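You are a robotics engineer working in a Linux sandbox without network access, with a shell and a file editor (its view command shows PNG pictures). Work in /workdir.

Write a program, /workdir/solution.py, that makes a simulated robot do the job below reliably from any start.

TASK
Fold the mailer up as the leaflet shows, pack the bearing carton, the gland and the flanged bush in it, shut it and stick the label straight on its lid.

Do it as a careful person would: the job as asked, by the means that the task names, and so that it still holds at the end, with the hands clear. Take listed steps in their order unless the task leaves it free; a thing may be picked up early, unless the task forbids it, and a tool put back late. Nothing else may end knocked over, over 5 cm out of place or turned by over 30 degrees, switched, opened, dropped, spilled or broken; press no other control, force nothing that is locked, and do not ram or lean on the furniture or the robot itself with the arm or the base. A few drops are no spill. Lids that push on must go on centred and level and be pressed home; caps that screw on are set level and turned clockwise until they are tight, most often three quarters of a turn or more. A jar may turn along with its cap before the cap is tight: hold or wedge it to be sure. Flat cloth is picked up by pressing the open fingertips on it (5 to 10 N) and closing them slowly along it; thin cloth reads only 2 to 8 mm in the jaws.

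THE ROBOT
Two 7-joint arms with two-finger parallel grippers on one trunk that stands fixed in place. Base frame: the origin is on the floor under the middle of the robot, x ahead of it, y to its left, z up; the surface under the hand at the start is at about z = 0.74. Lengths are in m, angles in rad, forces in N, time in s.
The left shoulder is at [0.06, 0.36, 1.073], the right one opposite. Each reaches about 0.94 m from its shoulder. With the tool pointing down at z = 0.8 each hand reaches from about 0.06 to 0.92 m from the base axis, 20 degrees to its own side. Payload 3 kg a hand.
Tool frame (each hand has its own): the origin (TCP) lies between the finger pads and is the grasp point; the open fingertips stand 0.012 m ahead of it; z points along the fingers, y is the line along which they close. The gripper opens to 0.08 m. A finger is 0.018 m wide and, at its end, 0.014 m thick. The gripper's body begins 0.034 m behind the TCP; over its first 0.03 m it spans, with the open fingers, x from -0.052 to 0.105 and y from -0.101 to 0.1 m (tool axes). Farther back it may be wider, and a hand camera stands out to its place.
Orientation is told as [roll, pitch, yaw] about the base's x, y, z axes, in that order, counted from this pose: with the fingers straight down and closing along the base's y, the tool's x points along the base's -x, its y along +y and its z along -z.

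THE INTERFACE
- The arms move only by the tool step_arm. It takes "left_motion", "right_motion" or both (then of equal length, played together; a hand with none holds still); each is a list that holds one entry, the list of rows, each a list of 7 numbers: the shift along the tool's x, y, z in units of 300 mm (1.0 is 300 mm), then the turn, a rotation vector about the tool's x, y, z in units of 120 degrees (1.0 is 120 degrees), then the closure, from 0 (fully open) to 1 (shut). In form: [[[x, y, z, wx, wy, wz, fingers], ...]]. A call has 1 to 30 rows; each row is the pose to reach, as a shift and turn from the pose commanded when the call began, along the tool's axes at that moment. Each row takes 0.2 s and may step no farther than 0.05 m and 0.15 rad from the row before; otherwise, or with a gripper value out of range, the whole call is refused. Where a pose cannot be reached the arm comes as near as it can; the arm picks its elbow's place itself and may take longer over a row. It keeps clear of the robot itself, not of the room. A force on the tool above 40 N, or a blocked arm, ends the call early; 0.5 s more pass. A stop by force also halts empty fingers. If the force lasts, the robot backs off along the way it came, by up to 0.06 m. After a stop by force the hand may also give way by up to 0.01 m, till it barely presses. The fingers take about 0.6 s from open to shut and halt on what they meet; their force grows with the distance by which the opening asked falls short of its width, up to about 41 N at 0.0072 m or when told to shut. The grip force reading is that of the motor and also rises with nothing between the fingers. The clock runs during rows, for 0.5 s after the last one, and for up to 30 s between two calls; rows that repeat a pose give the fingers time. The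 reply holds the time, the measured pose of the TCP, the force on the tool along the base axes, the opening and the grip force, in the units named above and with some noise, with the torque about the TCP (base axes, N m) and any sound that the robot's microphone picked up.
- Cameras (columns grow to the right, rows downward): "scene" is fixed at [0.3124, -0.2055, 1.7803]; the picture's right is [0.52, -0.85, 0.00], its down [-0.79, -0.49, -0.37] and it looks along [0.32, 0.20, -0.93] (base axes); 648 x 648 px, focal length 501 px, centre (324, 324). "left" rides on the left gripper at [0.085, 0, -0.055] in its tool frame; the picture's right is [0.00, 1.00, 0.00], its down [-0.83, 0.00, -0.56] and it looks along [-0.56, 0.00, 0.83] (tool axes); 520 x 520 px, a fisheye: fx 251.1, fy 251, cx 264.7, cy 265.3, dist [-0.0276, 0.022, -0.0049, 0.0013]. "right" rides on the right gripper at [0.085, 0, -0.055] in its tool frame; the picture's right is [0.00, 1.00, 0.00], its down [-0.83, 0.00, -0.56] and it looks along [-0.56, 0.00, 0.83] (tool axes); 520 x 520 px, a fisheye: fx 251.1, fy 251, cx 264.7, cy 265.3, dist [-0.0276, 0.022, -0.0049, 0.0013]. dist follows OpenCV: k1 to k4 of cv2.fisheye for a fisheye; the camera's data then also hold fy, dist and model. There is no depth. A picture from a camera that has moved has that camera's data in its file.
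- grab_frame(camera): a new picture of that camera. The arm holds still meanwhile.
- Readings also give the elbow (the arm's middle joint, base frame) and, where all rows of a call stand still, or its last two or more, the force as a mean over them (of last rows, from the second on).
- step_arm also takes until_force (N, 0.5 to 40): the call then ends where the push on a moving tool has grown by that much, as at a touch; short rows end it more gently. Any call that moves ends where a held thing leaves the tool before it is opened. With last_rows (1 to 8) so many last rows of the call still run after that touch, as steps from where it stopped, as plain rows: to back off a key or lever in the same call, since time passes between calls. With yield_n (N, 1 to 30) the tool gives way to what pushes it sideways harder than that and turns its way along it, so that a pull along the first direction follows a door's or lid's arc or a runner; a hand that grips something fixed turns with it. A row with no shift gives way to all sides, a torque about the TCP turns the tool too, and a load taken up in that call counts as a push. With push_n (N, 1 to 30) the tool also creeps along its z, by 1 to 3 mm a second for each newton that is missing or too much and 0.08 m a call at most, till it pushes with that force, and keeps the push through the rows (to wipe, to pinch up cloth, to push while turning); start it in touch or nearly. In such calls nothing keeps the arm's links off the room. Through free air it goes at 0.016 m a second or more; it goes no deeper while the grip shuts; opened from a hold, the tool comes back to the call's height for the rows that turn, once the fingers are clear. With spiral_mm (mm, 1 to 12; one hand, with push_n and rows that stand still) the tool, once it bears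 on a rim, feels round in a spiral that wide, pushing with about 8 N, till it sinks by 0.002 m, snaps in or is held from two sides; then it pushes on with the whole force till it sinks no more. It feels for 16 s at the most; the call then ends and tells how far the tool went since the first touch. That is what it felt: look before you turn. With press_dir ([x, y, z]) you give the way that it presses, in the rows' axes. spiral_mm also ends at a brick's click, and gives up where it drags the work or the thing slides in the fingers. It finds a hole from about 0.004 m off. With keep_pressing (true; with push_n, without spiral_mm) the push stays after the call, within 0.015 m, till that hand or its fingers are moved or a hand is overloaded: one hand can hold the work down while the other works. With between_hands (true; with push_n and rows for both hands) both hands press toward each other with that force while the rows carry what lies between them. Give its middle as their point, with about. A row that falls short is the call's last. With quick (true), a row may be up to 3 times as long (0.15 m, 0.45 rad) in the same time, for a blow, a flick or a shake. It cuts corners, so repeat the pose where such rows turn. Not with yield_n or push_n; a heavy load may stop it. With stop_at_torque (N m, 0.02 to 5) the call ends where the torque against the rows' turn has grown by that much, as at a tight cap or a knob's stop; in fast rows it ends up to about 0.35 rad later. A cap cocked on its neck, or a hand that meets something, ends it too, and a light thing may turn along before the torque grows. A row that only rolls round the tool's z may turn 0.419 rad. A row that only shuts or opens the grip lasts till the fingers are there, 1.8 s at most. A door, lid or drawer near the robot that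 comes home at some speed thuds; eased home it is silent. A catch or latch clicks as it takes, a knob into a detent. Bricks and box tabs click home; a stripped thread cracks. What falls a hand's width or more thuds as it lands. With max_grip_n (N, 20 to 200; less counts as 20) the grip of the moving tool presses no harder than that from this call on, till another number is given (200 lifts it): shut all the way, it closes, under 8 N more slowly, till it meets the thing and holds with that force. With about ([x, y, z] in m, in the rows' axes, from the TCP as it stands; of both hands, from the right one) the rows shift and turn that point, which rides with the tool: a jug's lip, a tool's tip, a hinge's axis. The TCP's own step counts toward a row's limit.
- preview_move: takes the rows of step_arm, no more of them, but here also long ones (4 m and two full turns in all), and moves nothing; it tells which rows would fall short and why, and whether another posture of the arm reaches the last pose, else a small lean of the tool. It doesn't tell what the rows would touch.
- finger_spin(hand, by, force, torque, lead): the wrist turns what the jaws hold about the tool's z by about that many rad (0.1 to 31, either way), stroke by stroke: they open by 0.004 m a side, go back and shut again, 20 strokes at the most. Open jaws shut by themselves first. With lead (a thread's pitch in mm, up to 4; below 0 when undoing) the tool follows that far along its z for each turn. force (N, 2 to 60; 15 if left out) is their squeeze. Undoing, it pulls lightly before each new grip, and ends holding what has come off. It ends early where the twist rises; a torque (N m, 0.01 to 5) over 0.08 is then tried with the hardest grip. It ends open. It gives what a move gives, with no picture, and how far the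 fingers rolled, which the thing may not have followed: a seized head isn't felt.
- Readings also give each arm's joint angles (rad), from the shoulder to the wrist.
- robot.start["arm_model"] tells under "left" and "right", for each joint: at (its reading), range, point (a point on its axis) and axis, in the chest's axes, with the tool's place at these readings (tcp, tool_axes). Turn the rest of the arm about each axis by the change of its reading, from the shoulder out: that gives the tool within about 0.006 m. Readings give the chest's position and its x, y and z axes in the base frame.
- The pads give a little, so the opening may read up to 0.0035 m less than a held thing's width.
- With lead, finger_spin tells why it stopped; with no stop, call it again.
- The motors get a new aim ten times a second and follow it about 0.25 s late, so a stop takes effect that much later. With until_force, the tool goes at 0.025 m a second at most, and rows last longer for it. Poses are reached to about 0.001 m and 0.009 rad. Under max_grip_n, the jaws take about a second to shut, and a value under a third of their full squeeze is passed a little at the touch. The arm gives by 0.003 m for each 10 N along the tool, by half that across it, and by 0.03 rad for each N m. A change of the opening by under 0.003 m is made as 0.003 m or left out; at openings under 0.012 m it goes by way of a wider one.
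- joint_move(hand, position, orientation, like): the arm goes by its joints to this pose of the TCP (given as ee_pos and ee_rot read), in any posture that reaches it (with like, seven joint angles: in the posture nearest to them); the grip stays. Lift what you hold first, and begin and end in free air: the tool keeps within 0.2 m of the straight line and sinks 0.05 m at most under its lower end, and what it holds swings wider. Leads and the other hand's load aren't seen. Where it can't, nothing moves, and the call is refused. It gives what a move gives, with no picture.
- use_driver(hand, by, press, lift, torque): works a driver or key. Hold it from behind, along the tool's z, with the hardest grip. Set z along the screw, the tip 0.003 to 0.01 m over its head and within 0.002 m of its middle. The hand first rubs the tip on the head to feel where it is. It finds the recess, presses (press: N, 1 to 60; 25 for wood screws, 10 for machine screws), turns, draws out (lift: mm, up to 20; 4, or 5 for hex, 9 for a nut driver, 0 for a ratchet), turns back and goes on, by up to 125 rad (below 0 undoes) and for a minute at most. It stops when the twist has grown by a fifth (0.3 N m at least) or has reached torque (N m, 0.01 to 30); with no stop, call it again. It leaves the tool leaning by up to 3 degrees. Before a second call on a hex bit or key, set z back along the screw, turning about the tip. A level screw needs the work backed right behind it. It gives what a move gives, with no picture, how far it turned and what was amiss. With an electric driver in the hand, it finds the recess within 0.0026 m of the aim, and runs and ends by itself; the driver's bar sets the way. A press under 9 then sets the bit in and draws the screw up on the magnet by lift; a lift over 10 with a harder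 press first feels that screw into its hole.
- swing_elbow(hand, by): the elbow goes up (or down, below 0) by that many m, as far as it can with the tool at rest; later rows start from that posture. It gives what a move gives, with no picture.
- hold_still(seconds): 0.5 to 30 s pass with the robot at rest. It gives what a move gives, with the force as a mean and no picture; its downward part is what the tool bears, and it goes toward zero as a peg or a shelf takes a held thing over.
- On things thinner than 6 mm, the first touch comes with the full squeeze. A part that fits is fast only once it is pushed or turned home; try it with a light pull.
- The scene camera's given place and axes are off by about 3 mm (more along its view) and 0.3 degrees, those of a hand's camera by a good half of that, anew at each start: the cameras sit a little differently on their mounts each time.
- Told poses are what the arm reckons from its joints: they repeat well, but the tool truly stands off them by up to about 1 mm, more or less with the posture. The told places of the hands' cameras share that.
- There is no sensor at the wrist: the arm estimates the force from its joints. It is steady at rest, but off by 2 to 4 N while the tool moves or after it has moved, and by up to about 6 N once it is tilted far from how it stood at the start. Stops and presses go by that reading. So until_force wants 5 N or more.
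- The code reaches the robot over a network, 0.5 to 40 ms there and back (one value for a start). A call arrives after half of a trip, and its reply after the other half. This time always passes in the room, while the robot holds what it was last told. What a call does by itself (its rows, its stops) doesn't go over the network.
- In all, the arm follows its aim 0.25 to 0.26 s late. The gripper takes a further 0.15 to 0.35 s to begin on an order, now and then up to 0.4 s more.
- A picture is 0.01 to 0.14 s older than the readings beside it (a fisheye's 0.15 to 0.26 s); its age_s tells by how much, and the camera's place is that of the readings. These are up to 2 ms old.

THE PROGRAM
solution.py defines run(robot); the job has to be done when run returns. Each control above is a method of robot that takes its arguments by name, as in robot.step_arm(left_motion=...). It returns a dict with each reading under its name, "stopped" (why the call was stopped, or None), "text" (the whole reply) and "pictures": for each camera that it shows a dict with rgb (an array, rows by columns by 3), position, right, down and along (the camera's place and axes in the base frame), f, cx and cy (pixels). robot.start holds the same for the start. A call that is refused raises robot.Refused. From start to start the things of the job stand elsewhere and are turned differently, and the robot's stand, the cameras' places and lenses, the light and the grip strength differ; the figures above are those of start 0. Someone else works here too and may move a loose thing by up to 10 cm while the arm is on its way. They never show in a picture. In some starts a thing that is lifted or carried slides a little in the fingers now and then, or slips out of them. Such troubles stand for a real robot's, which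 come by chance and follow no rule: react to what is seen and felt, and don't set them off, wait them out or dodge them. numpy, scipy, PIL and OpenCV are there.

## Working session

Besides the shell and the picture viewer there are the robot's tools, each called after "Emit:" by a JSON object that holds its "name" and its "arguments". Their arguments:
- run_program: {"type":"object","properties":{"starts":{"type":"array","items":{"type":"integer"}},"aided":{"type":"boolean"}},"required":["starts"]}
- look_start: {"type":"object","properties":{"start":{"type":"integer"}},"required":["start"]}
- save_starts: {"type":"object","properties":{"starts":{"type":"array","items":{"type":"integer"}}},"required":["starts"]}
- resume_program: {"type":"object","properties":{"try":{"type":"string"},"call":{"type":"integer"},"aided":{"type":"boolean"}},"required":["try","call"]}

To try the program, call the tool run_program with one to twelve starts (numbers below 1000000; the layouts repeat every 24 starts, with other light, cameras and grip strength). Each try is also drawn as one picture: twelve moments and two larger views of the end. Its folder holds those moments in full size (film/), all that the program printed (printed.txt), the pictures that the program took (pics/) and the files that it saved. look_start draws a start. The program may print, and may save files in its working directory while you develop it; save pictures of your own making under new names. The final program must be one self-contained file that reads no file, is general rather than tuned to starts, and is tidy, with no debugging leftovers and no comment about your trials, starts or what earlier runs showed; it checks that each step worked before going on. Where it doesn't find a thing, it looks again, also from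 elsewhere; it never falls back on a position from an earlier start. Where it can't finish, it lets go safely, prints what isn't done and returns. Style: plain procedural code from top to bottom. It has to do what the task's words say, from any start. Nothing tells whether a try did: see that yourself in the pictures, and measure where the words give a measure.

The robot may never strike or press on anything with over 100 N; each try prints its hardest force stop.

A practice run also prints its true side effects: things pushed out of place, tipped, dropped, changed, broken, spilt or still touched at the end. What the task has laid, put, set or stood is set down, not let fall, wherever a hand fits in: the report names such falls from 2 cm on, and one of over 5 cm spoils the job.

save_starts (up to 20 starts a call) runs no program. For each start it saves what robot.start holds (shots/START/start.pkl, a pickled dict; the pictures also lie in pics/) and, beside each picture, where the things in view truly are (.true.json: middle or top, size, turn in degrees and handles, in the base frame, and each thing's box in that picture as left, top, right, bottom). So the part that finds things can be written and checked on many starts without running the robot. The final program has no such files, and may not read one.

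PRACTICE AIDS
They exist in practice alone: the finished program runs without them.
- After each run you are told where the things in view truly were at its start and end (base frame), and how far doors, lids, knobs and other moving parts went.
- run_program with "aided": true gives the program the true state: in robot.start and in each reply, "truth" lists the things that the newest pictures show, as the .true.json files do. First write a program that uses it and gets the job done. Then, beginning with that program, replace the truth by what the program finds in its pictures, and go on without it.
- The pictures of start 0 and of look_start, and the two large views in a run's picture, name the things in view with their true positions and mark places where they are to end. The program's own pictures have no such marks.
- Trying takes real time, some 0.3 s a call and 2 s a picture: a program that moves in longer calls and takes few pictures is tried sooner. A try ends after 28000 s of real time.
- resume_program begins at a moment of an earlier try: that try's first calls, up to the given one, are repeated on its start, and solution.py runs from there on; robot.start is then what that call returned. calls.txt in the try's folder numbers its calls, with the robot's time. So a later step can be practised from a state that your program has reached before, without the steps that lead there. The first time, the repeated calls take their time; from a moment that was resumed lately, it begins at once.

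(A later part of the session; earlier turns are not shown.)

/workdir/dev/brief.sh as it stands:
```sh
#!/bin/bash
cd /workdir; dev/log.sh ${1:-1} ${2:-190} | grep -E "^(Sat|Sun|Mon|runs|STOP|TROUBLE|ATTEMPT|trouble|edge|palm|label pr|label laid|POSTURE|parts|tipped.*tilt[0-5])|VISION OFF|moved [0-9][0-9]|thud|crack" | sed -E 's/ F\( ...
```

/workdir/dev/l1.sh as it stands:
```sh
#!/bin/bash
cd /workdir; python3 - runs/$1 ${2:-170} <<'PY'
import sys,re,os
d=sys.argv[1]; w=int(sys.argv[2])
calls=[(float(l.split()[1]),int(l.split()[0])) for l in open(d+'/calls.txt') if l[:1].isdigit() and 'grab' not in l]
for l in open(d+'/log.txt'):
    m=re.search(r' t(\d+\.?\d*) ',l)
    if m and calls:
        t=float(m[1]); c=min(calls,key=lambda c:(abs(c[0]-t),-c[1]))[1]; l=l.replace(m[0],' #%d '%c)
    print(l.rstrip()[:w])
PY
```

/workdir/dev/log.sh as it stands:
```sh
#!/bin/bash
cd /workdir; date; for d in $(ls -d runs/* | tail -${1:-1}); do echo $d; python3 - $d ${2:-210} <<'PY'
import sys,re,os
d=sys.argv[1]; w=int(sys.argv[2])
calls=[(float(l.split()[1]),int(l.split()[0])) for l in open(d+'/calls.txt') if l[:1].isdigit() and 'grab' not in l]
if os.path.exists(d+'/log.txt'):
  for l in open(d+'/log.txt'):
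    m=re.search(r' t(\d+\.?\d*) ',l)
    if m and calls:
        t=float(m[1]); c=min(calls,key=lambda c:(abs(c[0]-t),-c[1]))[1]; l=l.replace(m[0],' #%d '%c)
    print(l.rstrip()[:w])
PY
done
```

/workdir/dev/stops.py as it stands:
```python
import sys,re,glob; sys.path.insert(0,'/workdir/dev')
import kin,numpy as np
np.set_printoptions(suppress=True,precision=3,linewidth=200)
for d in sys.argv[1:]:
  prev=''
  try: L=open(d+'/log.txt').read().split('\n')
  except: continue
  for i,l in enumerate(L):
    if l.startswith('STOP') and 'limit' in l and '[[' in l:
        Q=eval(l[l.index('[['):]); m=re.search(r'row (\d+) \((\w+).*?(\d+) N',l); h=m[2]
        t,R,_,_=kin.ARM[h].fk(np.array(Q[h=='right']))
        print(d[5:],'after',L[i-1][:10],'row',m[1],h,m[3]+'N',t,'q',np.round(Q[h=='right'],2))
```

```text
truly, at the start (base frame, m): mailer middle [0.609, -0.037, 0.741], turned -23.0 degrees; bearing carton middle [0.514, 0.452, 0.748], turned -117.0 degrees; mailer inside top [0.611, -0.033, 0.743], turned -23.0 degrees; gland middle [0.642, 0.343, 0.748], turned -142.0 degrees; flanged bush middle [0.501, 0.258, 0.749], turned -94.0 degrees; label middle [0.665, -0.33, 0.815], turned -58.0 degrees; mailer front wall middle [0.574, -0.121, 0.741], turned to 0.0 degrees (shut 90.0, open 0.0); mailer left front ear middle [0.462, -0.073, 0.741], turned to -0.0 degrees (shut 90.0, open 0.0); mailer left outer wall middle [0.488, 0.014, 0.741], turned to -0.0 degrees (shut 90.0, open 0.0); mailer left wall top middle [0.455, 0.028, 0.741], turned to -0.0 degrees (shut 90.0, open 0.0); mailer right front ear middle [0.686, -0.167, 0.741], turned to -0.0 degrees (shut 90.0, open 0.0); mailer left inner wall middle [0.423, 0.042, 0.741], turned to -0.0 degrees (shut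 90.0, open 0.0); mailer back wall middle [0.645, 0.047, 0.741], turned to -0.0 degrees (shut 90.0, open 0.0); mailer right outer wall middle [0.73, -0.088, 0.741], turned to -0.0 degrees (shut 90.0, open 0.0); mailer left back ear middle [0.532, 0.093, 0.741], turned to 0.0 degrees (shut 90.0, open 0.0); label feeder middle [0.702, -0.307, 0.777], turned -58.0 degrees
truly, at the end (base frame, m): label middle [0.514, 0.121, 0.806], turned -92.0 degrees; mailer left wall top middle [0.515, 0.22, 0.807], turned to 89.4 degrees (shut 90.0, open 0.0); mailer left outer wall middle [0.515, 0.224, 0.774], turned to 89.6 degrees (shut 90.0, open 0.0); mailer left lid wing middle [0.515, 0.212, 0.78], turned to 90.5 degrees (shut 90.0, open 0.0); mailer left inner wall middle [0.515, 0.216, 0.775], turned to 89.9 degrees (shut 90.0, open 0.0); label feeder middle [0.702, -0.307, 0.777], turned -58.0 degrees; mailer lid middle [0.513, 0.125, 0.804], turned to 91.5 degrees (shut 90.0, open 0.0); mailer front wall middle [0.453, 0.126, 0.774], turned to 89.3 degrees (shut 90.0, open 0.0); mailer tuck flap middle [0.456, 0.126, 0.773], turned to 88.1 degrees (shut 90.0, open 0.0); mailer back wall middle [0.571, 0.124, 0.774], turned to 90.8 degrees (shut 90.0, open 0.0); mailer right wall top middle [0.511, 0.03, 0.807], turned to 89.0 degrees (shut 90.0, open 0.0); mailer right inner wall middle [0.511, 0.034, 0.775], turned to 90.4 degrees (shut 90.0, open 0.0)
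truly, parts that move: mailer front wall turns from 90 (shut) to 0 (open) degrees: 0 at the start, 0 to 141.5 on the way, 89.3 at the end; mailer left front ear turns from 90 (shut) to 0 (open) degrees: -0 at the start, -1 to 169.9 on the way, 89.5 at the end; mailer left outer wall turns from 90 (shut) to 0 (open) degrees: -0 at the start, -0 to 90.4 on the way, 89.6 at the end; mailer left wall top turns from 90 (shut) to 0 (open) degrees: -0 at the start, -0 to 99.1 on the way, 89.4 at the end; mailer right front ear turns from 90 (shut) to 0 (open) degrees: -0 at the start, -13.1 to 168.4 on the way, 89.5 at the end; mailer left inner wall turns from 90 (shut) to 0 (open) degrees: -0 at the start, -0 to 109.6 on the way, 89.9 at the end; mailer back wall turns from 90 (shut) to 0 (open) degrees: -0 at the start, -0.1 to 91.2 on the way, 90.8 at the end; mailer right outer wall turns from 90 (shut) to 0 (open) degrees: -0 at the start, -0 to 90.4 on the way, 89.6 at the end
The mailer is folded, packed, shut and labelled.

start 151: the program ran to its end; ended at 716 s after 403 calls; force stops 0; side effects: none; picture: runs/152_start151/film.png
truly, at the start (base frame, m): mailer middle [0.478, 0.029, 0.741], turned -155.0 degrees; bearing carton middle [0.515, 0.269, 0.748], turned 4.0 degrees; mailer inside top [0.48, 0.025, 0.743], turned -155.0 degrees; gland middle [0.583, 0.348, 0.748], turned -145.0 degrees; flanged bush middle [0.41, 0.201, 0.749], turned 53.0 degrees; label middle [0.452, -0.41, 0.815], turned -89.0 degrees; mailer tuck flap middle [0.591, -0.214, 0.741], turned to -0.0 degrees (shut 90.0, open 0.0); mailer left lid wing middle [0.655, -0.09, 0.741], turned to 0.0 degrees (shut 90.0, open 0.0); mailer lid middle [0.554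, -0.136, 0.741], turned to -0.0 degrees (shut 90.0, open 0.0); leaflet middle [0.893, -0.082, 0.873], turned -95.0 degrees; mailer left back ear middle [0.626, -0.002, 0.741], turned to 0.0 degrees (shut 90.0, open 0.0); mailer back wall middle [0.517, -0.054, 0.741], turned to -0.0 degrees (shut 90.0, open 0.0); mailer right lid wing middle [0.454, -0.183, 0.741], turned to 0.0 degrees (shut 90.0, open 0.0); label feeder middle [0.495, -0.409, 0.777], turned -89.0 degrees; mailer left front ear middle [0.55, 0.162, 0.741], turned to -0.0 degrees (shut 90.0, open 0.0); mailer right back ear middle [0.406, -0.104, 0.741], turned to 0.0 degrees (shut 90.0, open 0.0)
truly, at the end (base frame, m): label middle [0.482, 0.093, 0.806], turned -91.0 degrees; label feeder middle [0.495, -0.409, 0.777], turned -89.0 degrees; mailer left wall top middle [0.484, 0.191, 0.807], turned to 88.7 degrees (shut 90.0, open 0.0); mailer left outer wall middle [0.484, 0.194, 0.774], turned to 89.6 degrees (shut 90.0, open 0.0); mailer left inner wall middle [0.484, 0.187, 0.775], turned to 90.7 degrees (shut 90.0, open 0.0); mailer left lid wing middle [0.485, 0.182, 0.78], turned to 91.1 degrees (shut 90.0, open 0.0); mailer lid middle [0.483, 0.096, 0.804], turned to 91.5 degrees (shut 90.0, open 0.0); mailer front wall middle [0.423, 0.097, 0.774], turned to 89.3 degrees (shut 90.0, open 0.0); mailer tuck flap middle [0.426, 0.097, 0.773], turned to 88.1 degrees (shut 90.0, open 0.0); mailer back wall middle [0.541, 0.095, 0.774], turned to 90.8 degrees (shut 90.0, open 0.0)
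truly, parts that move: mailer tuck flap turns from 90 (shut) to 0 (open) degrees: -0 at the start, -0 to 110.4 on the way, 88.1 at the end; mailer left lid wing turns from 90 (shut) to 0 (open) degrees: 0 at the start, 0 to 172 on the way, 91.1 at the end; mailer lid turns from 90 (shut) to 0 (open) degrees: -0 at the start, -2.2 to 91.5 on the way, 91.5 at the end; mailer left back ear turns from 90 (shut) to 0 (open) degrees: 0 at the start, 0 to 172 on the way, 89.5 at the end; mailer back wall turns from 90 (shut) to 0 (open) degrees: -0 at the start, -0 to 91.2 on the way, 90.8 at the end; mailer right lid wing turns from 90 (shut) to 0 (open) degrees: 0 at the start, 0 to 172 on the way, 103.2 at the end; mailer left front ear turns from 90 (shut) to 0 (open) degrees: -0 at the start, -3.3 to 170.6 on the way, 89.5 at the end; mailer right back ear turns from 90 (shut) to 0 (open) degrees: 0 at the start, 0 to 172 on the way, 89.5 at the end
The mailer is folded, packed, shut and labelled.

start 152: the program ran to its end; ended at 804 s after 468 calls; force stops 0; side effects: none; picture: runs/152_start152/film.png
truly, at the start (base frame, m): mailer middle [0.374, -0.058, 0.741], turned -84.0 degrees; bearing carton middle [0.39, 0.258, 0.748], turned -103.0 degrees; mailer inside top [0.378, -0.058, 0.743], turned -84.0 degrees; gland middle [0.36, 0.349, 0.748], turned -136.0 degrees; flanged bush middle [0.485, 0.229, 0.749], turned -106.0 degrees; label middle [0.595, -0.417, 0.815], turned -64.0 degrees; mailer right lid wing middle [0.567, -0.148, 0.741], turned to 0.0 degrees (shut 90.0, open 0.0); leaflet middle [0.868, -0.099, 0.873], turned -94.0 degrees; mailer tuck flap middle [0.64, -0.028, 0.741], turned to -0.0 degrees (shut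 90.0, open 0.0); mailer lid middle [0.554, -0.038, 0.741], turned to -0.0 degrees (shut 90.0, open 0.0); mailer right back ear middle [0.477, -0.169, 0.741], turned to 0.0 degrees (shut 90.0, open 0.0); mailer left lid wing middle [0.543, 0.073, 0.741], turned to 0.0 degrees (shut 90.0, open 0.0); mailer left back ear middle [0.45, 0.072, 0.741], turned to 0.0 degrees (shut 90.0, open 0.0); mailer left inner wall middle [0.352, 0.143, 0.741], turned to 0.0 degrees (shut 90.0, open 0.0); mailer left wall top middle [0.355, 0.108, 0.741], turned to 0.0 degrees (shut 90.0, open 0.0); label feeder middle [0.633, -0.398, 0.777], turned -64.0 degrees
truly, at the end (base frame, m): mailer middle [0.471, 0.096, 0.741], turned -90.0 degrees; label middle [0.47, 0.092, 0.806], turned -90.0 degrees; label feeder middle [0.633, -0.398, 0.777], turned -64.0 degrees; mailer left wall top middle [0.47, 0.191, 0.807], turned to 89.2 degrees (shut 90.0, open 0.0); mailer left outer wall middle [0.47, 0.194, 0.774], turned to 89.6 degrees (shut 90.0, open 0.0); mailer left lid wing middle [0.471, 0.182, 0.78], turned to 90.9 degrees (shut 90.0, open 0.0); mailer lid middle [0.471, 0.096, 0.804], turned to 91.5 degrees (shut 90.0, open 0.0); mailer back wall middle [0.529, 0.096, 0.774], turned to 90.8 degrees (shut 90.0, open 0.0); mailer tuck flap middle [0.415, 0.095, 0.773], turned to 88.1 degrees (shut 90.0, open 0.0); mailer front wall middle [0.411, 0.095, 0.774], turned to 89.4 degrees (shut 90.0, open 0.0)
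truly, parts that move: mailer right lid wing turns from 90 (shut) to 0 (open) degrees: 0 at the start, 0 to 172 on the way, 103.2 at the end; mailer tuck flap turns from 90 (shut) to 0 (open) degrees: -0 at the start, -0 to 109.7 on the way, 88.1 at the end; mailer lid turns from 90 (shut) to 0 (open) degrees: -0 at the start, -2.2 to 91.5 on the way, 91.5 at the end; mailer right back ear turns from 90 (shut) to 0 (open) degrees: 0 at the start, 0 to 172 on the way, 89.5 at the end; mailer left lid wing turns from 90 (shut) to 0 (open) degrees: 0 at the start, 0 to 172 on the way, 90.9 at the end; mailer left back ear turns from 90 (shut) to 0 (open) degrees: 0 at the start, 0 to 172 on the way, 89.5 at the end; mailer left inner wall turns from 90 (shut) to 0 (open) degrees: 0 at the start, 0 to 110.5 on the way, 90.1 at the end; mailer left wall top turns from 90 (shut) to 0 (open) degrees: 0 at the start, 0 to 99.1 on the way, 89.2 at the end
The mailer is folded, packed, shut and labelled.

start 154: the program ran to its end; ended at 733 s after 421 calls; force stops 0; side effects: none; picture: runs/152_start154/film.png
truly, at the start (base frame, m): mailer middle [0.598, 0.052, 0.741], turned 69.0 degrees; bearing carton middle [0.684, 0.399, 0.748], turned 123.0 degrees; mailer inside top [0.595, 0.053, 0.743], turned 69.0 degrees; gland middle [0.498, 0.497, 0.748], turned 115.0 degrees; flanged bush middle [0.555, 0.431, 0.749], turned 17.0 degrees; label middle [0.513, -0.318, 0.815], turned -64.0 degrees; mailer right lid wing middle [0.467, 0.22, 0.741], turned to 0.0 degrees (shut 90.0, open 0.0); mailer left back ear middle [0.471, -0.03, 0.741], turned to 0.0 degrees (shut 90.0, open 0.0); mailer left outer wall middle [0.552, -0.071, 0.741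], turned to -0.0 degrees (shut 90.0, open 0.0); mailer left lid wing middle [0.389, 0.012, 0.741], turned to 0.0 degrees (shut 90.0, open 0.0); mailer left wall top middle [0.539, -0.105, 0.741], turned to 0.0 degrees (shut 90.0, open 0.0); mailer back wall middle [0.512, 0.084, 0.741], turned to -0.0 degrees (shut 90.0, open 0.0); mailer left inner wall middle [0.527, -0.138, 0.741], turned to 0.0 degrees (shut 90.0, open 0.0); mailer right back ear middle [0.557, 0.197, 0.741], turned to 0.0 degrees (shut 90.0, open 0.0); mailer lid middle [0.428, 0.115, 0.741], turned to -0.0 degrees (shut 90.0, open 0.0); mailer left front ear middle [0.64, -0.094, 0.741], turned to -0.0 degrees (shut 90.0, open 0.0)
truly, at the end (base frame, m): label middle [0.536, 0.142, 0.806], turned -92.0 degrees; label feeder middle [0.552, -0.299, 0.777], turned -64.0 degrees; mailer left wall top middle [0.541, 0.242, 0.807], turned to 89.4 degrees (shut 90.0, open 0.0); mailer left outer wall middle [0.541, 0.246, 0.774], turned to 89.6 degrees (shut 90.0, open 0.0); mailer left lid wing middle [0.541, 0.234, 0.78], turned to 90.2 degrees (shut 90.0, open 0.0); mailer lid middle [0.539, 0.147, 0.804], turned to 91.5 degrees (shut 90.0, open 0.0); mailer front wall middle [0.479, 0.149, 0.774], turned to 89.4 degrees (shut 90.0, open 0.0); mailer tuck flap middle [0.482, 0.149, 0.773], turned to 88.1 degrees (shut 90.0, open 0.0); mailer back wall middle [0.597, 0.146, 0.774], turned to 90.8 degrees (shut 90.0, open 0.0); mailer right wall top middle [0.536, 0.052, 0.807], turned to 88.7 degrees (shut 90.0, open 0.0); mailer right inner wall middle [0.536, 0.056, 0.775], turned to 90.6 degrees (shut 90.0, open 0.0); mailer right outer wall middle [0.536, 0.049, 0.774], turned to 89.6 degrees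 (shut 90.0, open 0.0)
truly, parts that move: mailer right lid wing turns from 90 (shut) to 0 (open) degrees: 0 at the start, 0 to 172 on the way, 103.2 at the end; mailer left back ear turns from 90 (shut) to 0 (open) degrees: 0 at the start, 0 to 172 on the way, 89.5 at the end; mailer left outer wall turns from 90 (shut) to 0 (open) degrees: -0 at the start, -0 to 90.4 on the way, 89.6 at the end; mailer left lid wing turns from 90 (shut) to 0 (open) degrees: 0 at the start, 0 to 172 on the way, 90.2 at the end; mailer left wall top turns from 90 (shut) to 0 (open) degrees: 0 at the start, 0 to 98.2 on the way, 89.4 at the end; mailer back wall turns from 90 (shut) to 0 (open) degrees: -0 at the start, -0.1 to 91.2 on the way, 90.8 at the end; mailer left inner wall turns from 90 (shut) to 0 (open) degrees: 0 at the start, 0 to 106.1 on the way, 89.9 at the end; mailer right back ear turns from 90 (shut) to 0 (open) degrees: 0 at the start, 0 to 172 on the way, 89.5 at the end
The mailer is folded, packed, shut and labelled.

start 155: the program ran to its end; ended at 675 s after 381 calls; force stops 1, the hardest at 40 N; side effects: none; picture: runs/152_start155/film.png
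truly, at the start (base frame, m): mailer middle [0.63, 0.079, 0.741], turned -158.0 degrees; bearing carton middle [0.641, 0.389, 0.748], turned 103.0 degrees; mailer inside top [0.631, 0.076, 0.743], turned -158.0 degrees; gland middle [0.74, 0.455, 0.748], turned -9.0 degrees; flanged bush middle [0.472, 0.231, 0.749], turned -69.0 degrees; label middle [0.754, -0.337, 0.815], turned -115.0 degrees; mailer right lid wing middle [0.594, -0.131, 0.741], turned to 0.0 degrees (shut 90.0, open 0.0); mailer lid middle [0.697, -0.089, 0.741], turned to -0.0 degrees (shut 90.0, open 0.0); mailer right back ear middle [0.551, -0.049, 0.741], turned to 0.0 degrees (shut 90.0, open 0.0); mailer tuck flap middle [0.729, -0.169, 0.741], turned to -0.0 degrees (shut 90.0, open 0.0); mailer back wall middle [0.664, -0.006, 0.741], turned to -0.0 degrees (shut 90.0, open 0.0); mailer front wall middle [0.596, 0.164, 0.741], turned to 0.0 degrees (shut 90.0, open 0.0); mailer left front ear middle [0.709, 0.208, 0.741], turned to -0.0 degrees (shut 90.0, open 0.0); mailer left lid wing middle [0.801, -0.048, 0.741], turned to 0.0 degrees (shut 90.0, open 0.0); mailer right outer wall middle [0.508, 0.031, 0.741], turned to -0.0 degrees (shut 90.0, open 0.0); mailer right front ear middle [0.484, 0.118, 0.741], turned to -0.0 degrees (shut 90.0, open 0.0)
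truly, at the end (base frame, m): label middle [0.526, 0.089, 0.806], turned -91.0 degrees; mailer left wall top middle [0.527, 0.187, 0.806], turned to 90.8 degrees (shut 90.0, open 0.0); mailer left outer wall middle [0.527, 0.19, 0.774], turned to 89.6 degrees (shut 90.0, open 0.0); mailer left lid wing middle [0.528, 0.178, 0.78], turned to 90.2 degrees (shut 90.0, open 0.0); label feeder middle [0.793, -0.355, 0.777], turned -115.0 degrees; mailer lid middle [0.526, 0.091, 0.804], turned to 91.5 degrees (shut 90.0, open 0.0); mailer front wall middle [0.466, 0.092, 0.774], turned to 89.4 degrees (shut 90.0, open 0.0); mailer tuck flap middle [0.469, 0.092, 0.773], turned to 88.1 degrees (shut 90.0, open 0.0); mailer back wall middle [0.584, 0.091, 0.774], turned to 90.8 degrees (shut 90.0, open 0.0)
truly, parts that move: mailer right lid wing turns from 90 (shut) to 0 (open) degrees: 0 at the start, 0 to 172 on the way, 103.2 at the end; mailer lid turns from 90 (shut) to 0 (open) degrees: -0 at the start, -2.4 to 91.5 on the way, 91.5 at the end; mailer right back ear turns from 90 (shut) to 0 (open) degrees: 0 at the start, 0 to 172 on the way, 89.5 at the end; mailer tuck flap turns from 90 (shut) to 0 (open) degrees: -0 at the start, -0 to 110.1 on the way, 88.1 at the end; mailer back wall turns from 90 (shut) to 0 (open) degrees: -0 at the start, -0 to 91.2 on the way, 90.8 at the end; mailer front wall turns from 90 (shut) to 0 (open) degrees: 0 at the start, 0 to 141.7 on the way, 89.4 at the end; mailer left front ear turns from 90 (shut) to 0 (open) degrees: -0 at the start, -1 to 168.2 on the way, 89.5 at the end; mailer left lid wing turns from 90 (shut) to 0 (open) degrees: 0 at the start, 0 to 172 on the way, 90.2 at the end
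The mailer is folded, packed, shut and labelled.

start 157: the program ran to its end; ended at 762 s after 439 calls; force stops 0; side effects: none; picture: runs/152_start157/film.png
truly, at the start (base frame, m): mailer middle [0.656, -0.03, 0.741], turned 103.0 degrees; bearing carton middle [0.675, 0.232, 0.748], turned -10.0 degrees; mailer inside top [0.652, -0.031, 0.743], turned 103.0 degrees; gland middle [0.362, 0.15, 0.748], turned -108.0 degrees; flanged bush middle [0.527, 0.195, 0.749], turned 92.0 degrees; label middle [0.59, -0.396, 0.815], turned -125.0 degrees; mailer right inner wall middle [0.61, 0.167, 0.741], turned to 0.0 degrees (shut 90.0, open 0.0); mailer right wall top middle [0.618, 0.133, 0.741], turned to 0.0 degrees (shut 90.0, open 0.0); mailer right outer wall middle [0.626, 0.098, 0.741], turned to -0.0 degrees (shut 90.0, open 0.0); mailer right front ear middle [0.716, 0.108, 0.741], turned to -0.0 degrees (shut 90.0, open 0.0); mailer right back ear middle [0.54, 0.068, 0.741], turned to 0.0 degrees (shut 90.0, open 0.0); mailer left lid wing middle [0.503, -0.179, 0.741], turned to 0.0 degrees (shut 90.0, open 0.0); mailer front wall middle [0.744, -0.009, 0.741], turned to 0.0 degrees (shut 90.0, open 0.0); mailer left back ear middle [0.595, -0.168, 0.741], turned to 0.0 degrees (shut 90.0, open 0.0); label feeder middle [0.625, -0.421, 0.777], turned -125.0 degrees; mailer right lid wing middle [0.453, 0.037, 0.741], turned to 0.0 degrees (shut 90.0, open 0.0)
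truly, at the end (base frame, m): mailer middle [0.486, 0.098, 0.741], turned -90.0 degrees; label middle [0.485, 0.097, 0.806], turned -90.0 degrees; label feeder middle [0.625, -0.421, 0.777], turned -125.0 degrees; mailer left wall top middle [0.486, 0.193, 0.807], turned to 89.2 degrees (shut 90.0, open 0.0); mailer left outer wall middle [0.486, 0.196, 0.774], turned to 89.6 degrees (shut 90.0, open 0.0); mailer left inner wall middle [0.486, 0.189, 0.775], turned to 90.2 degrees (shut 90.0, open 0.0); mailer left lid wing middle [0.487, 0.184, 0.78], turned to 90.7 degrees (shut 90.0, open 0.0); mailer lid middle [0.487, 0.098, 0.804], turned to 91.5 degrees (shut 90.0, open 0.0); mailer front wall middle [0.427, 0.097, 0.774], turned to 89.4 degrees (shut 90.0, open 0.0); mailer tuck flap middle [0.43, 0.097, 0.773], turned to 88.1 degrees (shut 90.0, open 0.0); mailer back wall middle [0.545, 0.098, 0.774], turned to 90.8 degrees (shut 90.0, open 0.0)
truly, parts that move: mailer right inner wall turns from 90 (shut) to 0 (open) degrees: 0 at the start, 0 to 109.3 on the way, 90.8 at the end; mailer right wall top turns from 90 (shut) to 0 (open) degrees: 0 at the start, 0 to 98.2 on the way, 88.5 at the end; mailer right outer wall turns from 90 (shut) to 0 (open) degrees: -0 at the start, -0 to 90.4 on the way, 89.6 at the end; mailer right front ear turns from 90 (shut) to 0 (open) degrees: -0 at the start, -15.7 to 171.5 on the way, 89.5 at the end; mailer right back ear turns from 90 (shut) to 0 (open) degrees: 0 at the start, 0 to 172 on the way, 89.5 at the end; mailer left lid wing turns from 90 (shut) to 0 (open) degrees: 0 at the start, 0 to 172 on the way, 90.7 at the end; mailer front wall turns from 90 (shut) to 0 (open) degrees: 0 at the start, 0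 to 142.5 on the way, 89.4 at the end; mailer left back ear turns from 90 (shut) to 0 (open) degrees: 0 at the start, 0 to 172 on the way, 89.5 at the end
The mailer is folded, packed, shut and labelled.
```

```bash
cd /workdir && dev/brief.sh 12 130 | grep -v -E "^(edge|label laid|palm)"; dev/log.sh 12 150 | grep -E "^runs|box slid" | cut -c1-150 | grep -B1 slid; python3 dev/stops.py runs/152_start144 runs/152_start148 runs/152_start155 | cut -c1-220
```

```text
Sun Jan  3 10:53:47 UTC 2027
runs/152_start144
STOP stopped in row 4 (right hand): limit at 40 N (the reading [] [[2.793, -0.517, -2.468, 2.416,
STOP stopped in row 5 (right hand): the held thing left the tool
STOP stopped in row 5 (left hand): the held thing left the tool
v41 r #376 fit 1 err(4.0 -2.4 -0.3) moved 0.5 lw=95/91 rw=95/103 VISION OFF
label pressed #397 g80.0 ([3.0, -0.4, 66.0], 0.3, 2, [0.804, 0.808]) 91.5
parts [('b', 2, -8, 11, 0), ('g', -49, -31, 11, 0), ('f', 52, -29, 12, 0)]
runs/152_start146
STOP stopped in row 5 (left hand): the held thing left the tool
label pressed #400 g80.1 ([3.2, 0.9, 66.0], -0.1, 2, [0.804, 0.808]) 91.5
parts [('b', 2, -7, 11, 0), ('g', -49, -31, 11, 0), ('f', 53, -27, 12, 0)]
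runs/152_start147
STOP stopped in row 5 (left hand): the held thing left the tool
v43 r #379 fit 1 err(3.2 -1.9 -0.4) moved 1.2 lw=95/90 rw=95/103 VISION OFF
v44 r #396 fit 3 err(0.2 -2.2 -0.1) moved 10.0 fw=94/89 lw=95/90 rw=95/103
label pressed #410 g79.9 ([4.9, -2.3, 66.0], -2.2, 2, [0.804, 0.808]) 91.5
parts [('b', 0, -7, 11, 0), ('g', -49, -26, 11, 0), ('f', 52, -26, 12, 0)]
runs/152_start148
STOP stopped in row 1 (right hand): limit at 40 N (the reading [] [[-2.114, 0.588, 1.957, 2.539, 
ATTEMPT take_label a move was stopped: stopped in row 1 (right hand): limit at 40 N 
label pressed #419 g79.7 ([1.3, 2.8, 66.0], 0.4, 2, [0.804, 0.808]) 91.5
parts [('b', -2, -8, 11, 0), ('g', -51, -32, 11, 0), ('f', 50, -29, 12, 0)]
runs/152_start149
STOP stopped in row 5 (left hand): the held thing left the tool
v48 r #423 fit 1 err(3.7 -1.0 -0.3) moved 2.4 rw=95/103 VISION OFF
label pressed #454 g79.8 ([2.1, -0.9, 66.0], -0.1, 2, [0.804, 0.808]) 91.5
parts [('b', -1, -6, 11, 0), ('g', -51, -27, 11, 0), ('f', 50, -25, 12, 0)]
runs/152_start150
STOP stopped in row 6 (left hand): the held thing left the tool
STOP stopped in row 3 (left hand): the held thing left the tool
v41 lr #373 fit 1/8/100 err(0.0 -0.0 0.1) moved 10.3 lw=95/90 rw=95/103
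label pressed #417 g80.1 ([4.1, 1.4, 66.0], -0.9, 2, [0.804, 0.808]) 91.5
parts [('g', -50, -33, 11, 0), ('f', 51, -31, 12, 0)]
runs/152_start151
STOP stopped in row 5 (left hand): the held thing left the tool
label pressed #400 g79.8 ([2.9, -0.1, 66.0], -0.0, 2, [0.804, 0.808]) 91.5
parts [('b', 0, -8, 11, 0), ('f', 50, -28, 12, 0)]
runs/152_start152
STOP stopped in row 11 (left hand): the held thing left the tool
v51 r #434 fit 1 err(3.1 -2.0 -0.2) moved 0.8 lw=95/91 rw=95/103 VISION OFF
label pressed #465 g80.1 ([3.6, -0.8, 66.0], -0.5, 2, [0.804, 0.808]) 91.5
parts []
runs/152_start154
v11 lr #53 fit 0 err(-1.2 -1.0 0.0) moved 10.5
STOP stopped in row 4 (left hand): the held thing left the tool
v43 r #386 fit 1 err(3.5 -2.5 -0.5) moved 1.1 lw=95/90 rw=95/103 VISION OFF
label pressed #417 g80.0 ([5.2, -2.2, 66.0], -0.7, 2, [0.804, 0.808]) 91.5
parts [('b', 0, -6, 11, 0), ('g', -52, -29, 11, 0), ('f', 49, -27, 12, 0)]
runs/152_start155
v09 lr #38 fit 0 err(-0.2 -0.5 -0.1) moved 10.2
STOP stopped in row 8 (right hand): limit at 40 N (the reading [] [[2.534, -0.747, -2.227, 2.264,
STOP stopped in row 5 (left hand): the held thing left the tool
label pressed #378 g80.1 ([2.3, 0.3, 66.0], -0.4, 2, [0.804, 0.808]) 91.5
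parts [('b', -1, -10, 11, 0), ('g', -51, -34, 11, 0), ('f', 49, -29, 12, 0)]
runs/152_start157
STOP stopped in row 6 (left hand): the held thing left the tool
STOP stopped in row 5 (left hand): the held thing left the tool
label pressed #436 g79.9 ([0.8, -1.2, 66.0], -0.3, 2, [0.804, 0.808]) 91.5
parts [('b', 1, -8, 11, 0), ('g', -48, -29, 11, 0), ('f', 52, -27, 12, 0)]
runs/152_start167
label pressed #400 g79.6 ([2.8, 2.4, 66.0], -0.6, 2, [0.804, 0.808]) 91.5
parts [('b', 1, -5, 11, 0), ('g', -50, -26, 11, 0), ('f', 51, -23, 12, 0)]
runs/152_start149
box slid #280 L(-339.8 103.5 282.5) F(1 -0 1) g79.8 R(75.7 -60.3 51.8) F(-1 1 -1) g2.9 M(-0.9 -1.8 0.3)
runs/152_start150
box slid #240 L(-264.8 126.5 281.5) F(-1 1 -1) g80.1 R(75.4 -59.5 51.5) F(-0 -2 3) g2.8 M(-0.2 2.4 -0.8) tilt1
box slid #273 L(-300.1 165.4 281.3) F(-1 -0 0) g79.4 R(75.9 -58.9 51.4) F(0 -2 1) g2.8 M(-0.1 1.9 -0.0)
--
runs/152_start152
box slid #246 L(-409.4 21.8 282.0) F(0 0 -1) g79.5 R(76.4 -59.8 52.0) F(-1 2 -1) g3.0 M(-0.7 -0.2 0.4)
box slid #283 L(-253.4 -15.6 282.1) F(-1 -1 -1) g80.1 R(74.9 -60.9 51.5) F(-0 0 -0) g3.0 M(-1.2 -1.0 0.0)
box slid #315 L(-229.9 140.0 282.2) F(0 -0 -0) g79.5 R(74.9 -60.0 52.1) F(0 -0 -0) g3.0 M(-1.0 -0.3 0.1)
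152_start144 after a170 [90.4 row 4 right 40N [0.424 0.01  0.775] q [ 0.34  0.52  0.38  2.36 -0.17  0.2  -0.73]
152_start148 after v41 label  row 1 right 40N [ 0.523 -0.365  0.839] q [-0.21  0.22  0.22  2.5  -0.96  0.5  -0.58]
152_start155 after a170 [90.4 row 8 right 40N [0.467 0.011 0.774] q [ 0.28  0.59  0.39  2.24 -0.22  0.28 -0.73]
```

```bash
cd /workdir && dev/l1.sh 152_start146 140 | sed -E 's/ F\([-0-9 ]*\) g/ g/g' | grep -B2 -A2 "^STOP"; echo; dev/l1.sh 152_start148 170 | grep -B4 -A14 "^STOP"; cat src/e_label.py
```

```text
110 #342 L(1.5 57.6 159.3) g76.3 R(77.5 58.7 133.2) g4.6 M(-4.4 3.7 -1.8)
straddled #343 L(-0.2 49.2 163.4) g53.9 R(77.2 57.7 133.2) g4.6 M(-5.2 3.9 -2.5)
STOP stopped in row 5 (left hand): the held thing left the tool; the commanded pose is now the  [] [[-0.379, 0.941, 1.044, 1.632, -0.384, 1.
opened #345 L(0.3 47.5 163.1) g52.8 R(76.6 48.7 132.6) g39.5 M(-5.3 3.0 -1.7)
rest #346 L(0.4 47.3 163.1) g52.8 R(144.0 48.8 133.1) g39.5 M(-5.3 3.0 -1.7)

v40 lr #355 fit 1/5/88 err(-0.6 0.3 0.0) moved 6.7 rw=95/103
parts [('b', -2, -8, 11, 0), ('g', -51, -32, 11, 0), ('f', 50, -29, 12, 0)]
== STAGE done, 1 left #355 M(0.6 -0.3 -0.0)
v41 label 1.00 [  0.535  -0.364 -95.304] err(-1.1 0.6 -0.3)
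STOP stopped in row 1 (right hand): the force on the tool passed its limit at 40 N (the reading [] [[-2.114, 0.588, 1.957, 2.539, -0.668, 0.967, 0.333], [-0.209, 0.22, 0.
ATTEMPT take_label a move was stopped: stopped in row 1 (right hand): the force on the tool passed its limit at 40 N (the readings are from after the stop); the commanded
left on feeder 1.00 [2.5 4.1 0. ]
label taken #373 g14.4 ([455.7, 74.7, 75.0], -4.4, 0, [0.815, 0.816]) None
v43 label 1.00 [  0.54   -0.367 -95.058] err(-1.5 0.6 -0.1)
left on feeder 0.23 [-47.9  23.7   0. ]
label taken #394 g0.6 ([457.4, 100.7, 145.0], -4.4, 83, [0.845, 0.925]) 90.5
v45 r #398 fit 1 err(-0.4 -1.6 -0.2) moved 0.8 rw=95/103
label laid #405 g43.8 ([1.2, 1.8, 67.0], 0.6, 2, [0.805, 0.809]) 91.1
v46 r #415 fit 1 err(-0.5 -0.2 -0.1) moved 3.9 lid=87/92 rw=95/103
on lid 1.00 [0.5 1.2 0. ] -0.0
label pressed #419 g79.7 ([1.3, 2.8, 66.0], 0.4, 2, [0.804, 0.808]) 91.5
== STAGE done, 0 left #419 M(0.5 0.2 0.1)


# ---------------------------------------------------------------- the label

LABEL_LENGTH, LABEL_FLAP = 80.0, 26.7
LID_TOP, LID_MIDDLE = 68.3, 1.7
LABEL_DEPTH = 20.0              # mm of the label in the fingers
LIFTED, TIPPED = 52.0, 114.0    # slopes of the label's near third while the fingers close, and when a fingertip presses the rest down
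PAD_SLOPE = 68.0                # steeper than the lifted label, so that its glue stays off the pad


def label_roll(label):
    """The sideways lean that keeps the right hand from leaning toward its own shoulder."""
    return np.copysign(20.0, wrap(label[2] + 92 - from_shoulder('right', label)[1]))


def label_pose(frame, roll, edge, slope, gap=0.0, depth=LABEL_DEPTH):
    """The label's near edge (Y, z) lies on the front finger's pad, which has that slope, `depth` mm from its tip."""
    lean = turn(UP, frame[2]) @ turn((1, 0, 0), 90 - slope) @ turn((0, 1, 0), roll)
    return place(frame, (0, *edge)) + lean @ (0, gap / 2, TIP - depth) / 1000, lean @ turn(UP, 180) @ DOWN_POSE, gap


def label_edge(far_edge, top, *slopes):
    """Where the label's near edge is when its thirds slope up by these angles from its far edge."""
    return np.array([far_edge - LABEL_FLAP * cos(np.array(slopes)).sum(), top + LABEL_FLAP * sin(np.array(slopes)).sum()])


def take_label(label, hand):
    """The front finger lifts the label's overhanging third. The fingers close round it, slide down it, pinch it and peel the rest off."""
    roll = label_roll(label)

    def lifting(slope, gap=76, depth=15, clear=0):
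        return label_pose(label, roll, label_edge(LABEL_LENGTH / 2 - clear, FEEDER_TOP, slope, 0, 0), PAD_SLOPE, gap, depth)

    def peeling(*slopes, gap=0, clear=0):
        return (*label_pose(label, roll, label_edge(LABEL_LENGTH / 2 - clear, FEEDER_TOP, *slopes), slopes[0])[:2], gap)
    travel(hand, raised(lifting(0, clear=14), 30), 170)
    move(hand, lifting(0, depth=24, clear=10), lifting(0, depth=24, clear=3), step=8)
    move(hand, lifting(0), lifting(20), step=4)
    move(hand, lifting(40, depth=13), lifting(LIFTED, depth=12), step=4); lb('lifted', label)
    move(hand, *[lifting(LIFTED, gap, 12) for gap in range(72, 15, -4)], max_grip_n=20); lb('near', label)
    move(hand, raised(peeling(82, 0, 0, gap=16), 3), peeling(82, 0, 0, gap=16), step=2, swing=4); lb('nearer', label)
    grip(hand, 0, 3); lb('pinched', label)
    move(hand, *[peeling(82, *slopes, clear=8) for slopes in ((30, 0), (55, 25), (82, 82))], step=8)
    move(hand, raised(S['aim'][hand], 30))


def lay_label(roll):
    """Lays the label down from its far edge. The rear fingertip presses it on while the front finger leaves its glue."""
    def laying(*slopes, gap=0):
        return label_pose(S['frame'], roll, label_edge(LID_MIDDLE + LABEL_LENGTH / 2, LID_TOP, *slopes), slopes[0], gap)

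    def pressing(gap):
        position, rotation, _ = laying(TIPPED, 0, 0)
        return 2 * position - laying(TIPPED, 0, 0, gap=gap)[0] - 0.0055 * UP, rotation, gap
    for _ in range(3):
        travel('right', raised(laying(72, 72, 72), 30), 185)
        if not has_moved('right'):
            break
    move('right', raised(laying(72, 72, 72), 10), step=10)
    move('right', *[laying(*slopes) for slopes in ((72, 72, 72), (72, 60, 45), (72, 45, 20), (76, 28, 0), (TIPPED, 10, 0))], step=6, swing=5); lb('a_down')
    move('right', pressing(0), pressing(0), step=1.5); lb('b_press')
    move('right', *[pressing(gap) for gap in range(4, 45, 4)]); lb('c_open')
    move('right', raised(pressing(44), 50), step=12); lb('d_off')


def press_label(frame):
    travel('right', tip_pose(frame, (0, 0, LID_TOP + 25), -90), 110)
    for gap, y in product((0, 26), (0, 27, -27)):
        down = [tip_pose(frame, (0, LID_MIDDLE + y, LID_TOP + z), -90, gap=gap) for z in (4, 1, -1, -3, -5, -7, -7, 4)]
        move('right', *down, step=12)


def draw_label_back(label, home):
    """Two fingertips draw a label that has slid on its feeder back to where it overhung."""
    def on(frame, z):
        return tip_pose(frame, (0, 20, FEEDER_TOP + z), -90, gap=24)
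    travel('right', on(label, 25), 170)
    move('right', on(label, 3), step=10)
    move('right', on(label, -1.5), on(home, -1.5), step=2, swing=2)
    move('right', on(home, 25), step=8)


def fetch_label():
    """Peels the label off its feeder with the right hand. Returns where it lay."""
    for _ in range(4):
        home = S['label']
        travel('right', tip_pose((max(0.4, home[0] + 0.03), home[1], 0), (0, 0, FEEDER_TOP + 110), 180, gap=80), 200)
        home = see_label(take_pictures('right'), home, 0.03)
        attempt(take_label, home, 'right')
        pictures = take_pictures('right'); keep(pictures, 'taken')
        score, label = find_label(pictures, home, 0.06, feeder=False); log('left on feeder %.2f' % score, np.round(local(home, (*label[:2], TABLE)), 1)); lab('taken', home)
        if score < 0.6 and S['aim']['right'][2] == 0:
            return home
        if score > 0.6 and apart(label, home) > 5:
            draw_label_back(label, home)
    raise Trouble('the label did not come off its feeder')


def stick_label():
    travel('left', rest_pose('left'), 250)
    lay_label(label_roll(fetch_label())); lab('laid', S['frame'])
    for _ in range(3):
        press_label(S['frame'])
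        travel('right', tip_pose(S['frame'], (0, 50, 190), -90, gap=80), 200)
        if not has_moved('right'):
            break
    middle = (*place(S['frame'], (0, LID_MIDDLE, 0))[:2], S['frame'][2])
    pictures = take_pictures('right'); keep(pictures, 'onlid')
    score, label = fit_label(pictures, middle, LID_TOP, (14, 10, 7, 5, 3, 2)); log('on lid %.2f' % score, np.round(local(middle, (*label[:2], TABLE)), 1), round(label[2] - middle[2], 1)); lab('pressed', S['frame'])
    check(score > 0.8 and abs(label[2] - middle[2]) < 8, 'the label does not lie straight on the lid')


# ---------------------------------------------------------------- the job

def stand_clear():
    """Sets down a part that is still held, lets go, and takes the hands away."""
    for hand in HANDS:
        position, rotation = measured(hand)
        if S['aim'][hand][2] == 0 and opening(hand) > 20:
            adopt(hand)
            play({hand: [(np.array([*position[:2], TABLE + (GRASP_HEIGHT + TIP) / 1000]), rotation, 0)]}, step=5, until_force=8)
        if position[2] < TABLE + 0.19:
            back_off(hand)
    play({hand: route(hand, rest_pose(hand), 270) for hand in HANDS})


def run(robot):
    begin(robot)
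    steps = [('finding the things', survey), ('raising the front wall', bring_to_work), ('folding the mailer up', erect),
             ('packing the parts', pack), ('shutting the lid', shut), ('sticking the label on', stick_label)]; steps = resumed(steps)
    try:
        while steps:
            steps[0][1]()
            del steps[0]; stage(steps)
        print('The mailer is folded, packed, shut and labelled.')
    except (Trouble, robot.Refused) as trouble:
        print('Stopped, as %s. Not done: %s.' % (trouble, ', '.join(name for name, _ in steps))); failed(trouble)
    stand_clear()
```

```bash
cd /workdir && awk -F'[ :]' '$1>=356 && $1<=374' runs/152_start148/calls.txt | cut -c1-230; ls runs/152_start148 runs/152_start148/pics | tail -30; cat dev/stops.py
```

```text
356 622.0 s grab_frame
357 622.1 s grab_frame
358 624.8 s step_arm
359 627.5 s step_arm
360 628.6 s hold_still
361 628.6 s grab_frame
362 632.2 s step_arm
363 633.9 s step_arm
364 635.6 s step_arm
365 637.1 s step_arm
366 640.7 s step_arm
367 642.4 s step_arm
368 644.0 s step_arm
369 647.6 s step_arm
370 648.3 s step_arm
371 649.3 s hold_still
372 649.3 s grab_frame
373 650.4 s hold_still
374 650.5 s grab_frame
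350_right.json
350_right.png
366_right.json
366_right.png
403_left.json
403_left.png
404_right.json
404_right.png
408_right.json
408_right.png
420_right.json
420_right.png
422_right.json
422_right.png
430_right.json
430_right.png
442_right.json
442_right.png
444_right.json
444_right.png
448_right.json
448_right.png
455_right.json
455_right.png
466_right.json
466_right.png
468_right.json
468_right.png
470_right.json
470_right.png
import sys,re,glob; sys.path.insert(0,'/workdir/dev')
import kin,numpy as np
np.set_printoptions(suppress=True,precision=3,linewidth=200)
for d in sys.argv[1:]:
  prev=''
  try: L=open(d+'/log.txt').read().split('\n')
  except: continue
  for i,l in enumerate(L):
    if l.startswith('STOP') and 'limit' in l and '[[' in l:
        Q=eval(l[l.index('[['):]); m=re.search(r'row (\d+) \((\w+).*?(\d+) N',l); h=m[2]
        t,R,_,_=kin.ARM[h].fk(np.array(Q[h=='right']))
        print(d[5:],'after',L[i-1][:10],'row',m[1],h,m[3]+'N',t,'q',np.round(Q[h=='right'],2))
```

```bash
cd /workdir && cat src/a_motion.py
```

```text
import re
from itertools import product

import numpy as np
import cv2
from scipy.spatial.transform import Rotation as Rot

HANDS = ('left', 'right')
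SIDE = {'left': -1, 'right': 1}
OTHER = {'left': 'right', 'right': 'left'}
TABLE = 0.74
UP = np.array([0.0, 0.0, 1.0])
DOWN_POSE = np.diag([-1.0, 1.0, -1.0])
TIP = 12.0          # mm from the TCP to the fingertips
HALF_FINGER = 8.8   # mm, half a finger's width
THICK_FINGER = 14.0
WORKING = {'left': [0.25, 0.2, 0.0, 2.0, 0.0, 1.0, 0.25], 'right': [-0.25, 0.2, 0.0, 2.0, 0.0, 1.0, -0.25]}     # joint angles: elbows up
HOLDING = {**WORKING, 'left': [-1.1, 0.8, 1.05, 1.9, -0.75, 1.1, 0.0]}                                          # the left elbow out
S = {}


class Trouble(Exception):
    """A step that did not work."""


def check(condition, trouble):
    if not condition:
        raise Trouble(trouble)


# ---------------------------------------------------------------- geometry

def sin(a):
    return np.sin(np.radians(a))


def cos(a):
    return np.cos(np.radians(a))


def wrap(a, period=360.0):
    return (a + period / 2) % period - period / 2


def turn(axis, degrees):
    return Rot.from_rotvec(np.asarray(axis, float) * np.radians(degrees)).as_matrix()


def heading(a):
    return np.array([cos(a), sin(a), 0.0])


def place(frame, point):
    """Base position of a point (mm) of a frame (x, y, yaw) that lies on the table."""
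    return np.array([frame[0], frame[1], TABLE]) + np.asarray(point, float) @ turn(UP, frame[2]).T / 1000


def local(frame, position):
    return (np.asarray(position, float) - [frame[0], frame[1], TABLE]) @ turn(UP, frame[2]) * 1000


def tip_pose(frame, point, camera, out=0.0, lean=0.0, back=0.0, gap=0.0, depth=0.0):
    """A waypoint with the fingertips at a point of the frame, or `depth` mm beyond it.

    The hand's camera is on the side of the heading `camera`. The hand leans toward the heading `out`,
    and its axis lies `back` mm that way from the point.
    """
    way = heading(frame[2] + out)
    tilt = turn(np.cross(UP, way), lean)
    rotation = tilt @ turn(UP, frame[2] + camera + 180) @ DOWN_POSE
    return place(frame, point) + tilt @ (UP * (TIP - depth) + way * back) / 1000, rotation, gap


# ---------------------------------------------------------------- moving

def note(reply):
    S['clicks'] += sum(line.count('click') for line in reply['text'].split('\n') if line.startswith('heard'))
    S['last'] = {**S['last'], **{k: v for k, v in reply.items() if k != 'pictures'}}
    return reply


def measured(hand):
    last = S['last']
    return np.array(last[hand + '_ee_pos']), Rot.from_euler('xyz', last[hand + '_ee_rot']).as_matrix() @ DOWN_POSE


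def opening(hand):
    return S['last'][hand + '_finger_gap'] * 1000


def adopt(hand):
    S['aim'][hand] = (*measured(hand), S['aim'][hand][2])
    S['unsure'].add(hand)


def begin(robot):
    S.update(robot=robot, last=dict(robot.start), aim={}, unsure=set(), clicks=0)
    for hand in HANDS:
        S['aim'][hand] = (*measured(hand), min(80.0, opening(hand)))


def rows_of(paths, step, swing):
    """Cuts the hands' waypoints (position, rotation, gap; None keeps a part) into rows of equal number."""
    now = {hand: S['aim'][hand] for hand in paths}
    rows = {hand: [] for hand in paths}
    for waypoints in zip(*paths.values()):
        goal = {hand: tuple(old if new is None else new for old, new in zip(now[hand], waypoint))
                for hand, waypoint in zip(paths, waypoints)}
        spin = {hand: Rot.from_matrix(now[hand][1].T @ goal[hand][1]).as_rotvec() for hand in paths}
        count = max(max(np.linalg.norm(goal[hand][0] - now[hand][0]) * 1000 / step,
                        np.degrees(np.linalg.norm(spin[hand])) / swing) for hand in paths)
        count = max(1, int(np.ceil(count - 1e-6)))
        for hand in paths:
            (p0, r0, g0), (p1, _, g1) = now[hand], goal[hand]
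            for t in np.arange(1, count + 1) / count:
                rows[hand].append((p0 + t * (p1 - p0), r0 @ Rot.from_rotvec(spin[hand] * t).as_matrix(), g0 + t * (g1 - g0)))
        now = goal
    return rows


def encode(origin, rows):
    p0, r0 = origin[:2]
    return [[[*map(float, r0.T @ (p - p0) / 0.3), *map(float, Rot.from_matrix(r0.T @ r).as_rotvec() / np.radians(120)),
              float(np.clip(1 - gap / 80, 0, 1))] for p, r, gap in rows]]


def holds_card(hand):
    return S['aim'][hand][2] == 0 and 1.5 < opening(hand) < 6


def play(paths, step=45.0, swing=8.0, again=2, **options):
    """Moves the hands through their waypoints, at most `step` mm and `swing` degrees a row. Returns why it stopped, or None.

    It carries on where the fingers have only come off something, or a hand that pinches the card felt a jolt.
    """
    rows = rows_of(paths, step, swing)
    resting = {hand: [S['aim'][hand]] for hand in HANDS if hand not in paths}
    done, total = 0, len(rows[next(iter(paths))])
    while done < total:
        end = done + 1
        while end < min(total, done + 30) and all(
                np.abs(np.array(encode(S['aim'][hand], rows[hand][end:end + 1]))[0, 0, :6]).max() < 0.98 for hand in paths):
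            end += 1
        motions = {hand + '_motion': encode(S['aim'][hand], rows[hand][done:end]) for hand in paths}
        reply = note(S['robot'].step_arm(**motions, **options))
        for hand in paths:
            S['aim'][hand] = rows[hand][end - 1]
        stop = reply['stopped'] or ('out of reach' if 'out of reach' in reply['text'] else None)
        if stop:
            report(stop, reply, options)
            for hand in HANDS if reply['stopped'] else paths:
                adopt(hand)
            where = re.search(r'row (\d+) \((left|right)', stop)
            if not (again and where and ('left the tool' in stop or 'its limit' in stop and 1.5 < opening(where[2]) < 9)):
                return stop
            if resting and 'its limit' in stop:
                play(resting, 3, 2, 0)
            return play({hand: rows[hand][done + int(where[1]) - 1:] for hand in paths}, step, swing, again - 1, **options)
        done = end
    return None


def move_both(paths, **options):
    stop = play(paths, **options)
    if stop:
        raise Trouble('a move was stopped: %s' % stop)


def move(hand, *waypoints, **options):
    move_both({hand: waypoints}, **options)


def grip(hand, gap, rows=2, **options):
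    move(hand, *[(None, None, gap)] * rows, **options)


def let_go(hand, gap):
    grip(hand, gap, 4)


def yaw_of(hand, position, rotation):
    """The hand's yaw (degrees), counted within what its last joint allows at that position."""
    tilt = np.cross(-rotation[:, 2], UP)
    size = np.linalg.norm(tilt)
    upright = turn(tilt / size, np.degrees(np.arctan2(size, -rotation[2, 2]))) @ rotation if size > 1e-6 else rotation
    middle = yaw_middle(hand, position)
    return middle + wrap(np.degrees(np.arctan2(-upright[1, 0], -upright[0, 0])) - middle)


def from_shoulder(hand, position):
    """Level distance (m) and heading of a position from the hand's shoulder."""
    dx, dy = position[0] - 0.06, position[1] + 0.36 * SIDE[hand]
    return np.hypot(dx, dy), np.degrees(np.arctan2(dy, dx))


def yaw_middle(hand, position):
    return from_shoulder(hand, position)[1] + 45 * SIDE[hand]


def route(hand, goal, height):
    """Waypoints to a goal through free air: up to a height (mm, of the TCP), across, and down."""
    p0, r0, g0 = S['aim'][hand]
    p1, r1, g1 = goal
    z = TABLE + height / 1000
    y0, y1 = yaw_of(hand, p0, r0), yaw_of(hand, p1, r1)
    lean0, lean1 = (Rot.from_matrix(r @ (turn(UP, y) @ DOWN_POSE).T).as_rotvec() for r, y in ((r0, y0), (r1, y1)))
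    a, b = (np.array([p[0], p[1], max(p[2], z)]) for p in (p0, p1))
    nearest = min(0.34, from_shoulder(hand, a)[0], from_shoulder(hand, b)[0])
    across = []
    for t in (1 / 3, 2 / 3, 1):
        reach, azimuth = from_shoulder(hand, a + t * (b - a))
        across.append((a + t * (b - a) + heading(azimuth) * max(0, nearest - reach),
                       Rot.from_rotvec(lean0 + t * (lean1 - lean0)).as_matrix() @ turn(UP, y0 + t * (y1 - y0)) @ DOWN_POSE, g1))
    return [(a, r0, g0)] + across + [goal]


def go_by_joints(hand, goal, posture=WORKING):
    """Goes to a pose high over the table in a posture that keeps the elbow and the wrist away from the other arm."""
    note(S['robot'].joint_move(hand=hand, position=goal[0].tolist(), like=posture[hand],
                               orientation=Rot.from_matrix(goal[1] @ DOWN_POSE).as_euler('xyz').tolist()))
    adopt(hand)
    move(hand, goal)


def travel_both(goals, height=130):
    """Goes to poses in free air. After a stop, that is where the hand's aim is read anew."""
    stop = play({hand: route(hand, goal, height) for hand, goal in goals.items()})
    check(stop in (None, 'out of reach'), 'a move was stopped: %s' % stop)
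    for hand, goal in goals.items():
        if stop and play({hand: route(hand, goal, height)}):
            play({hand: [raised(S['aim'][hand], 100)]}); log('POSTURE', hand)
            go_by_joints(hand, raised(goal, max(0, 280 - 1000 * (goal[0][2] - TABLE))))
            move(hand, goal)
    for hand in S['unsure'] & set(goals):
        adopt(hand)
        move(hand, goals[hand])
        S['unsure'].discard(hand)


def travel(hand, goal, height=130):
    travel_both({hand: goal}, height)


def raised(waypoint, mm):
    return waypoint[0] + UP * mm / 1000, waypoint[1], waypoint[2]


def back_off(hand):
    """Opens the fingers a little, and draws the hand back along them and up."""
    adopt(hand)
    position, rotation, _ = S['aim'][hand]
    clear = position - 0.04 * rotation[:, 2]
    play({hand: [(None, None, min(80, opening(hand) + 14))] * 4 + [(clear, None, None), (clear + 0.06 * UP, None, None)]}, step=15)
```

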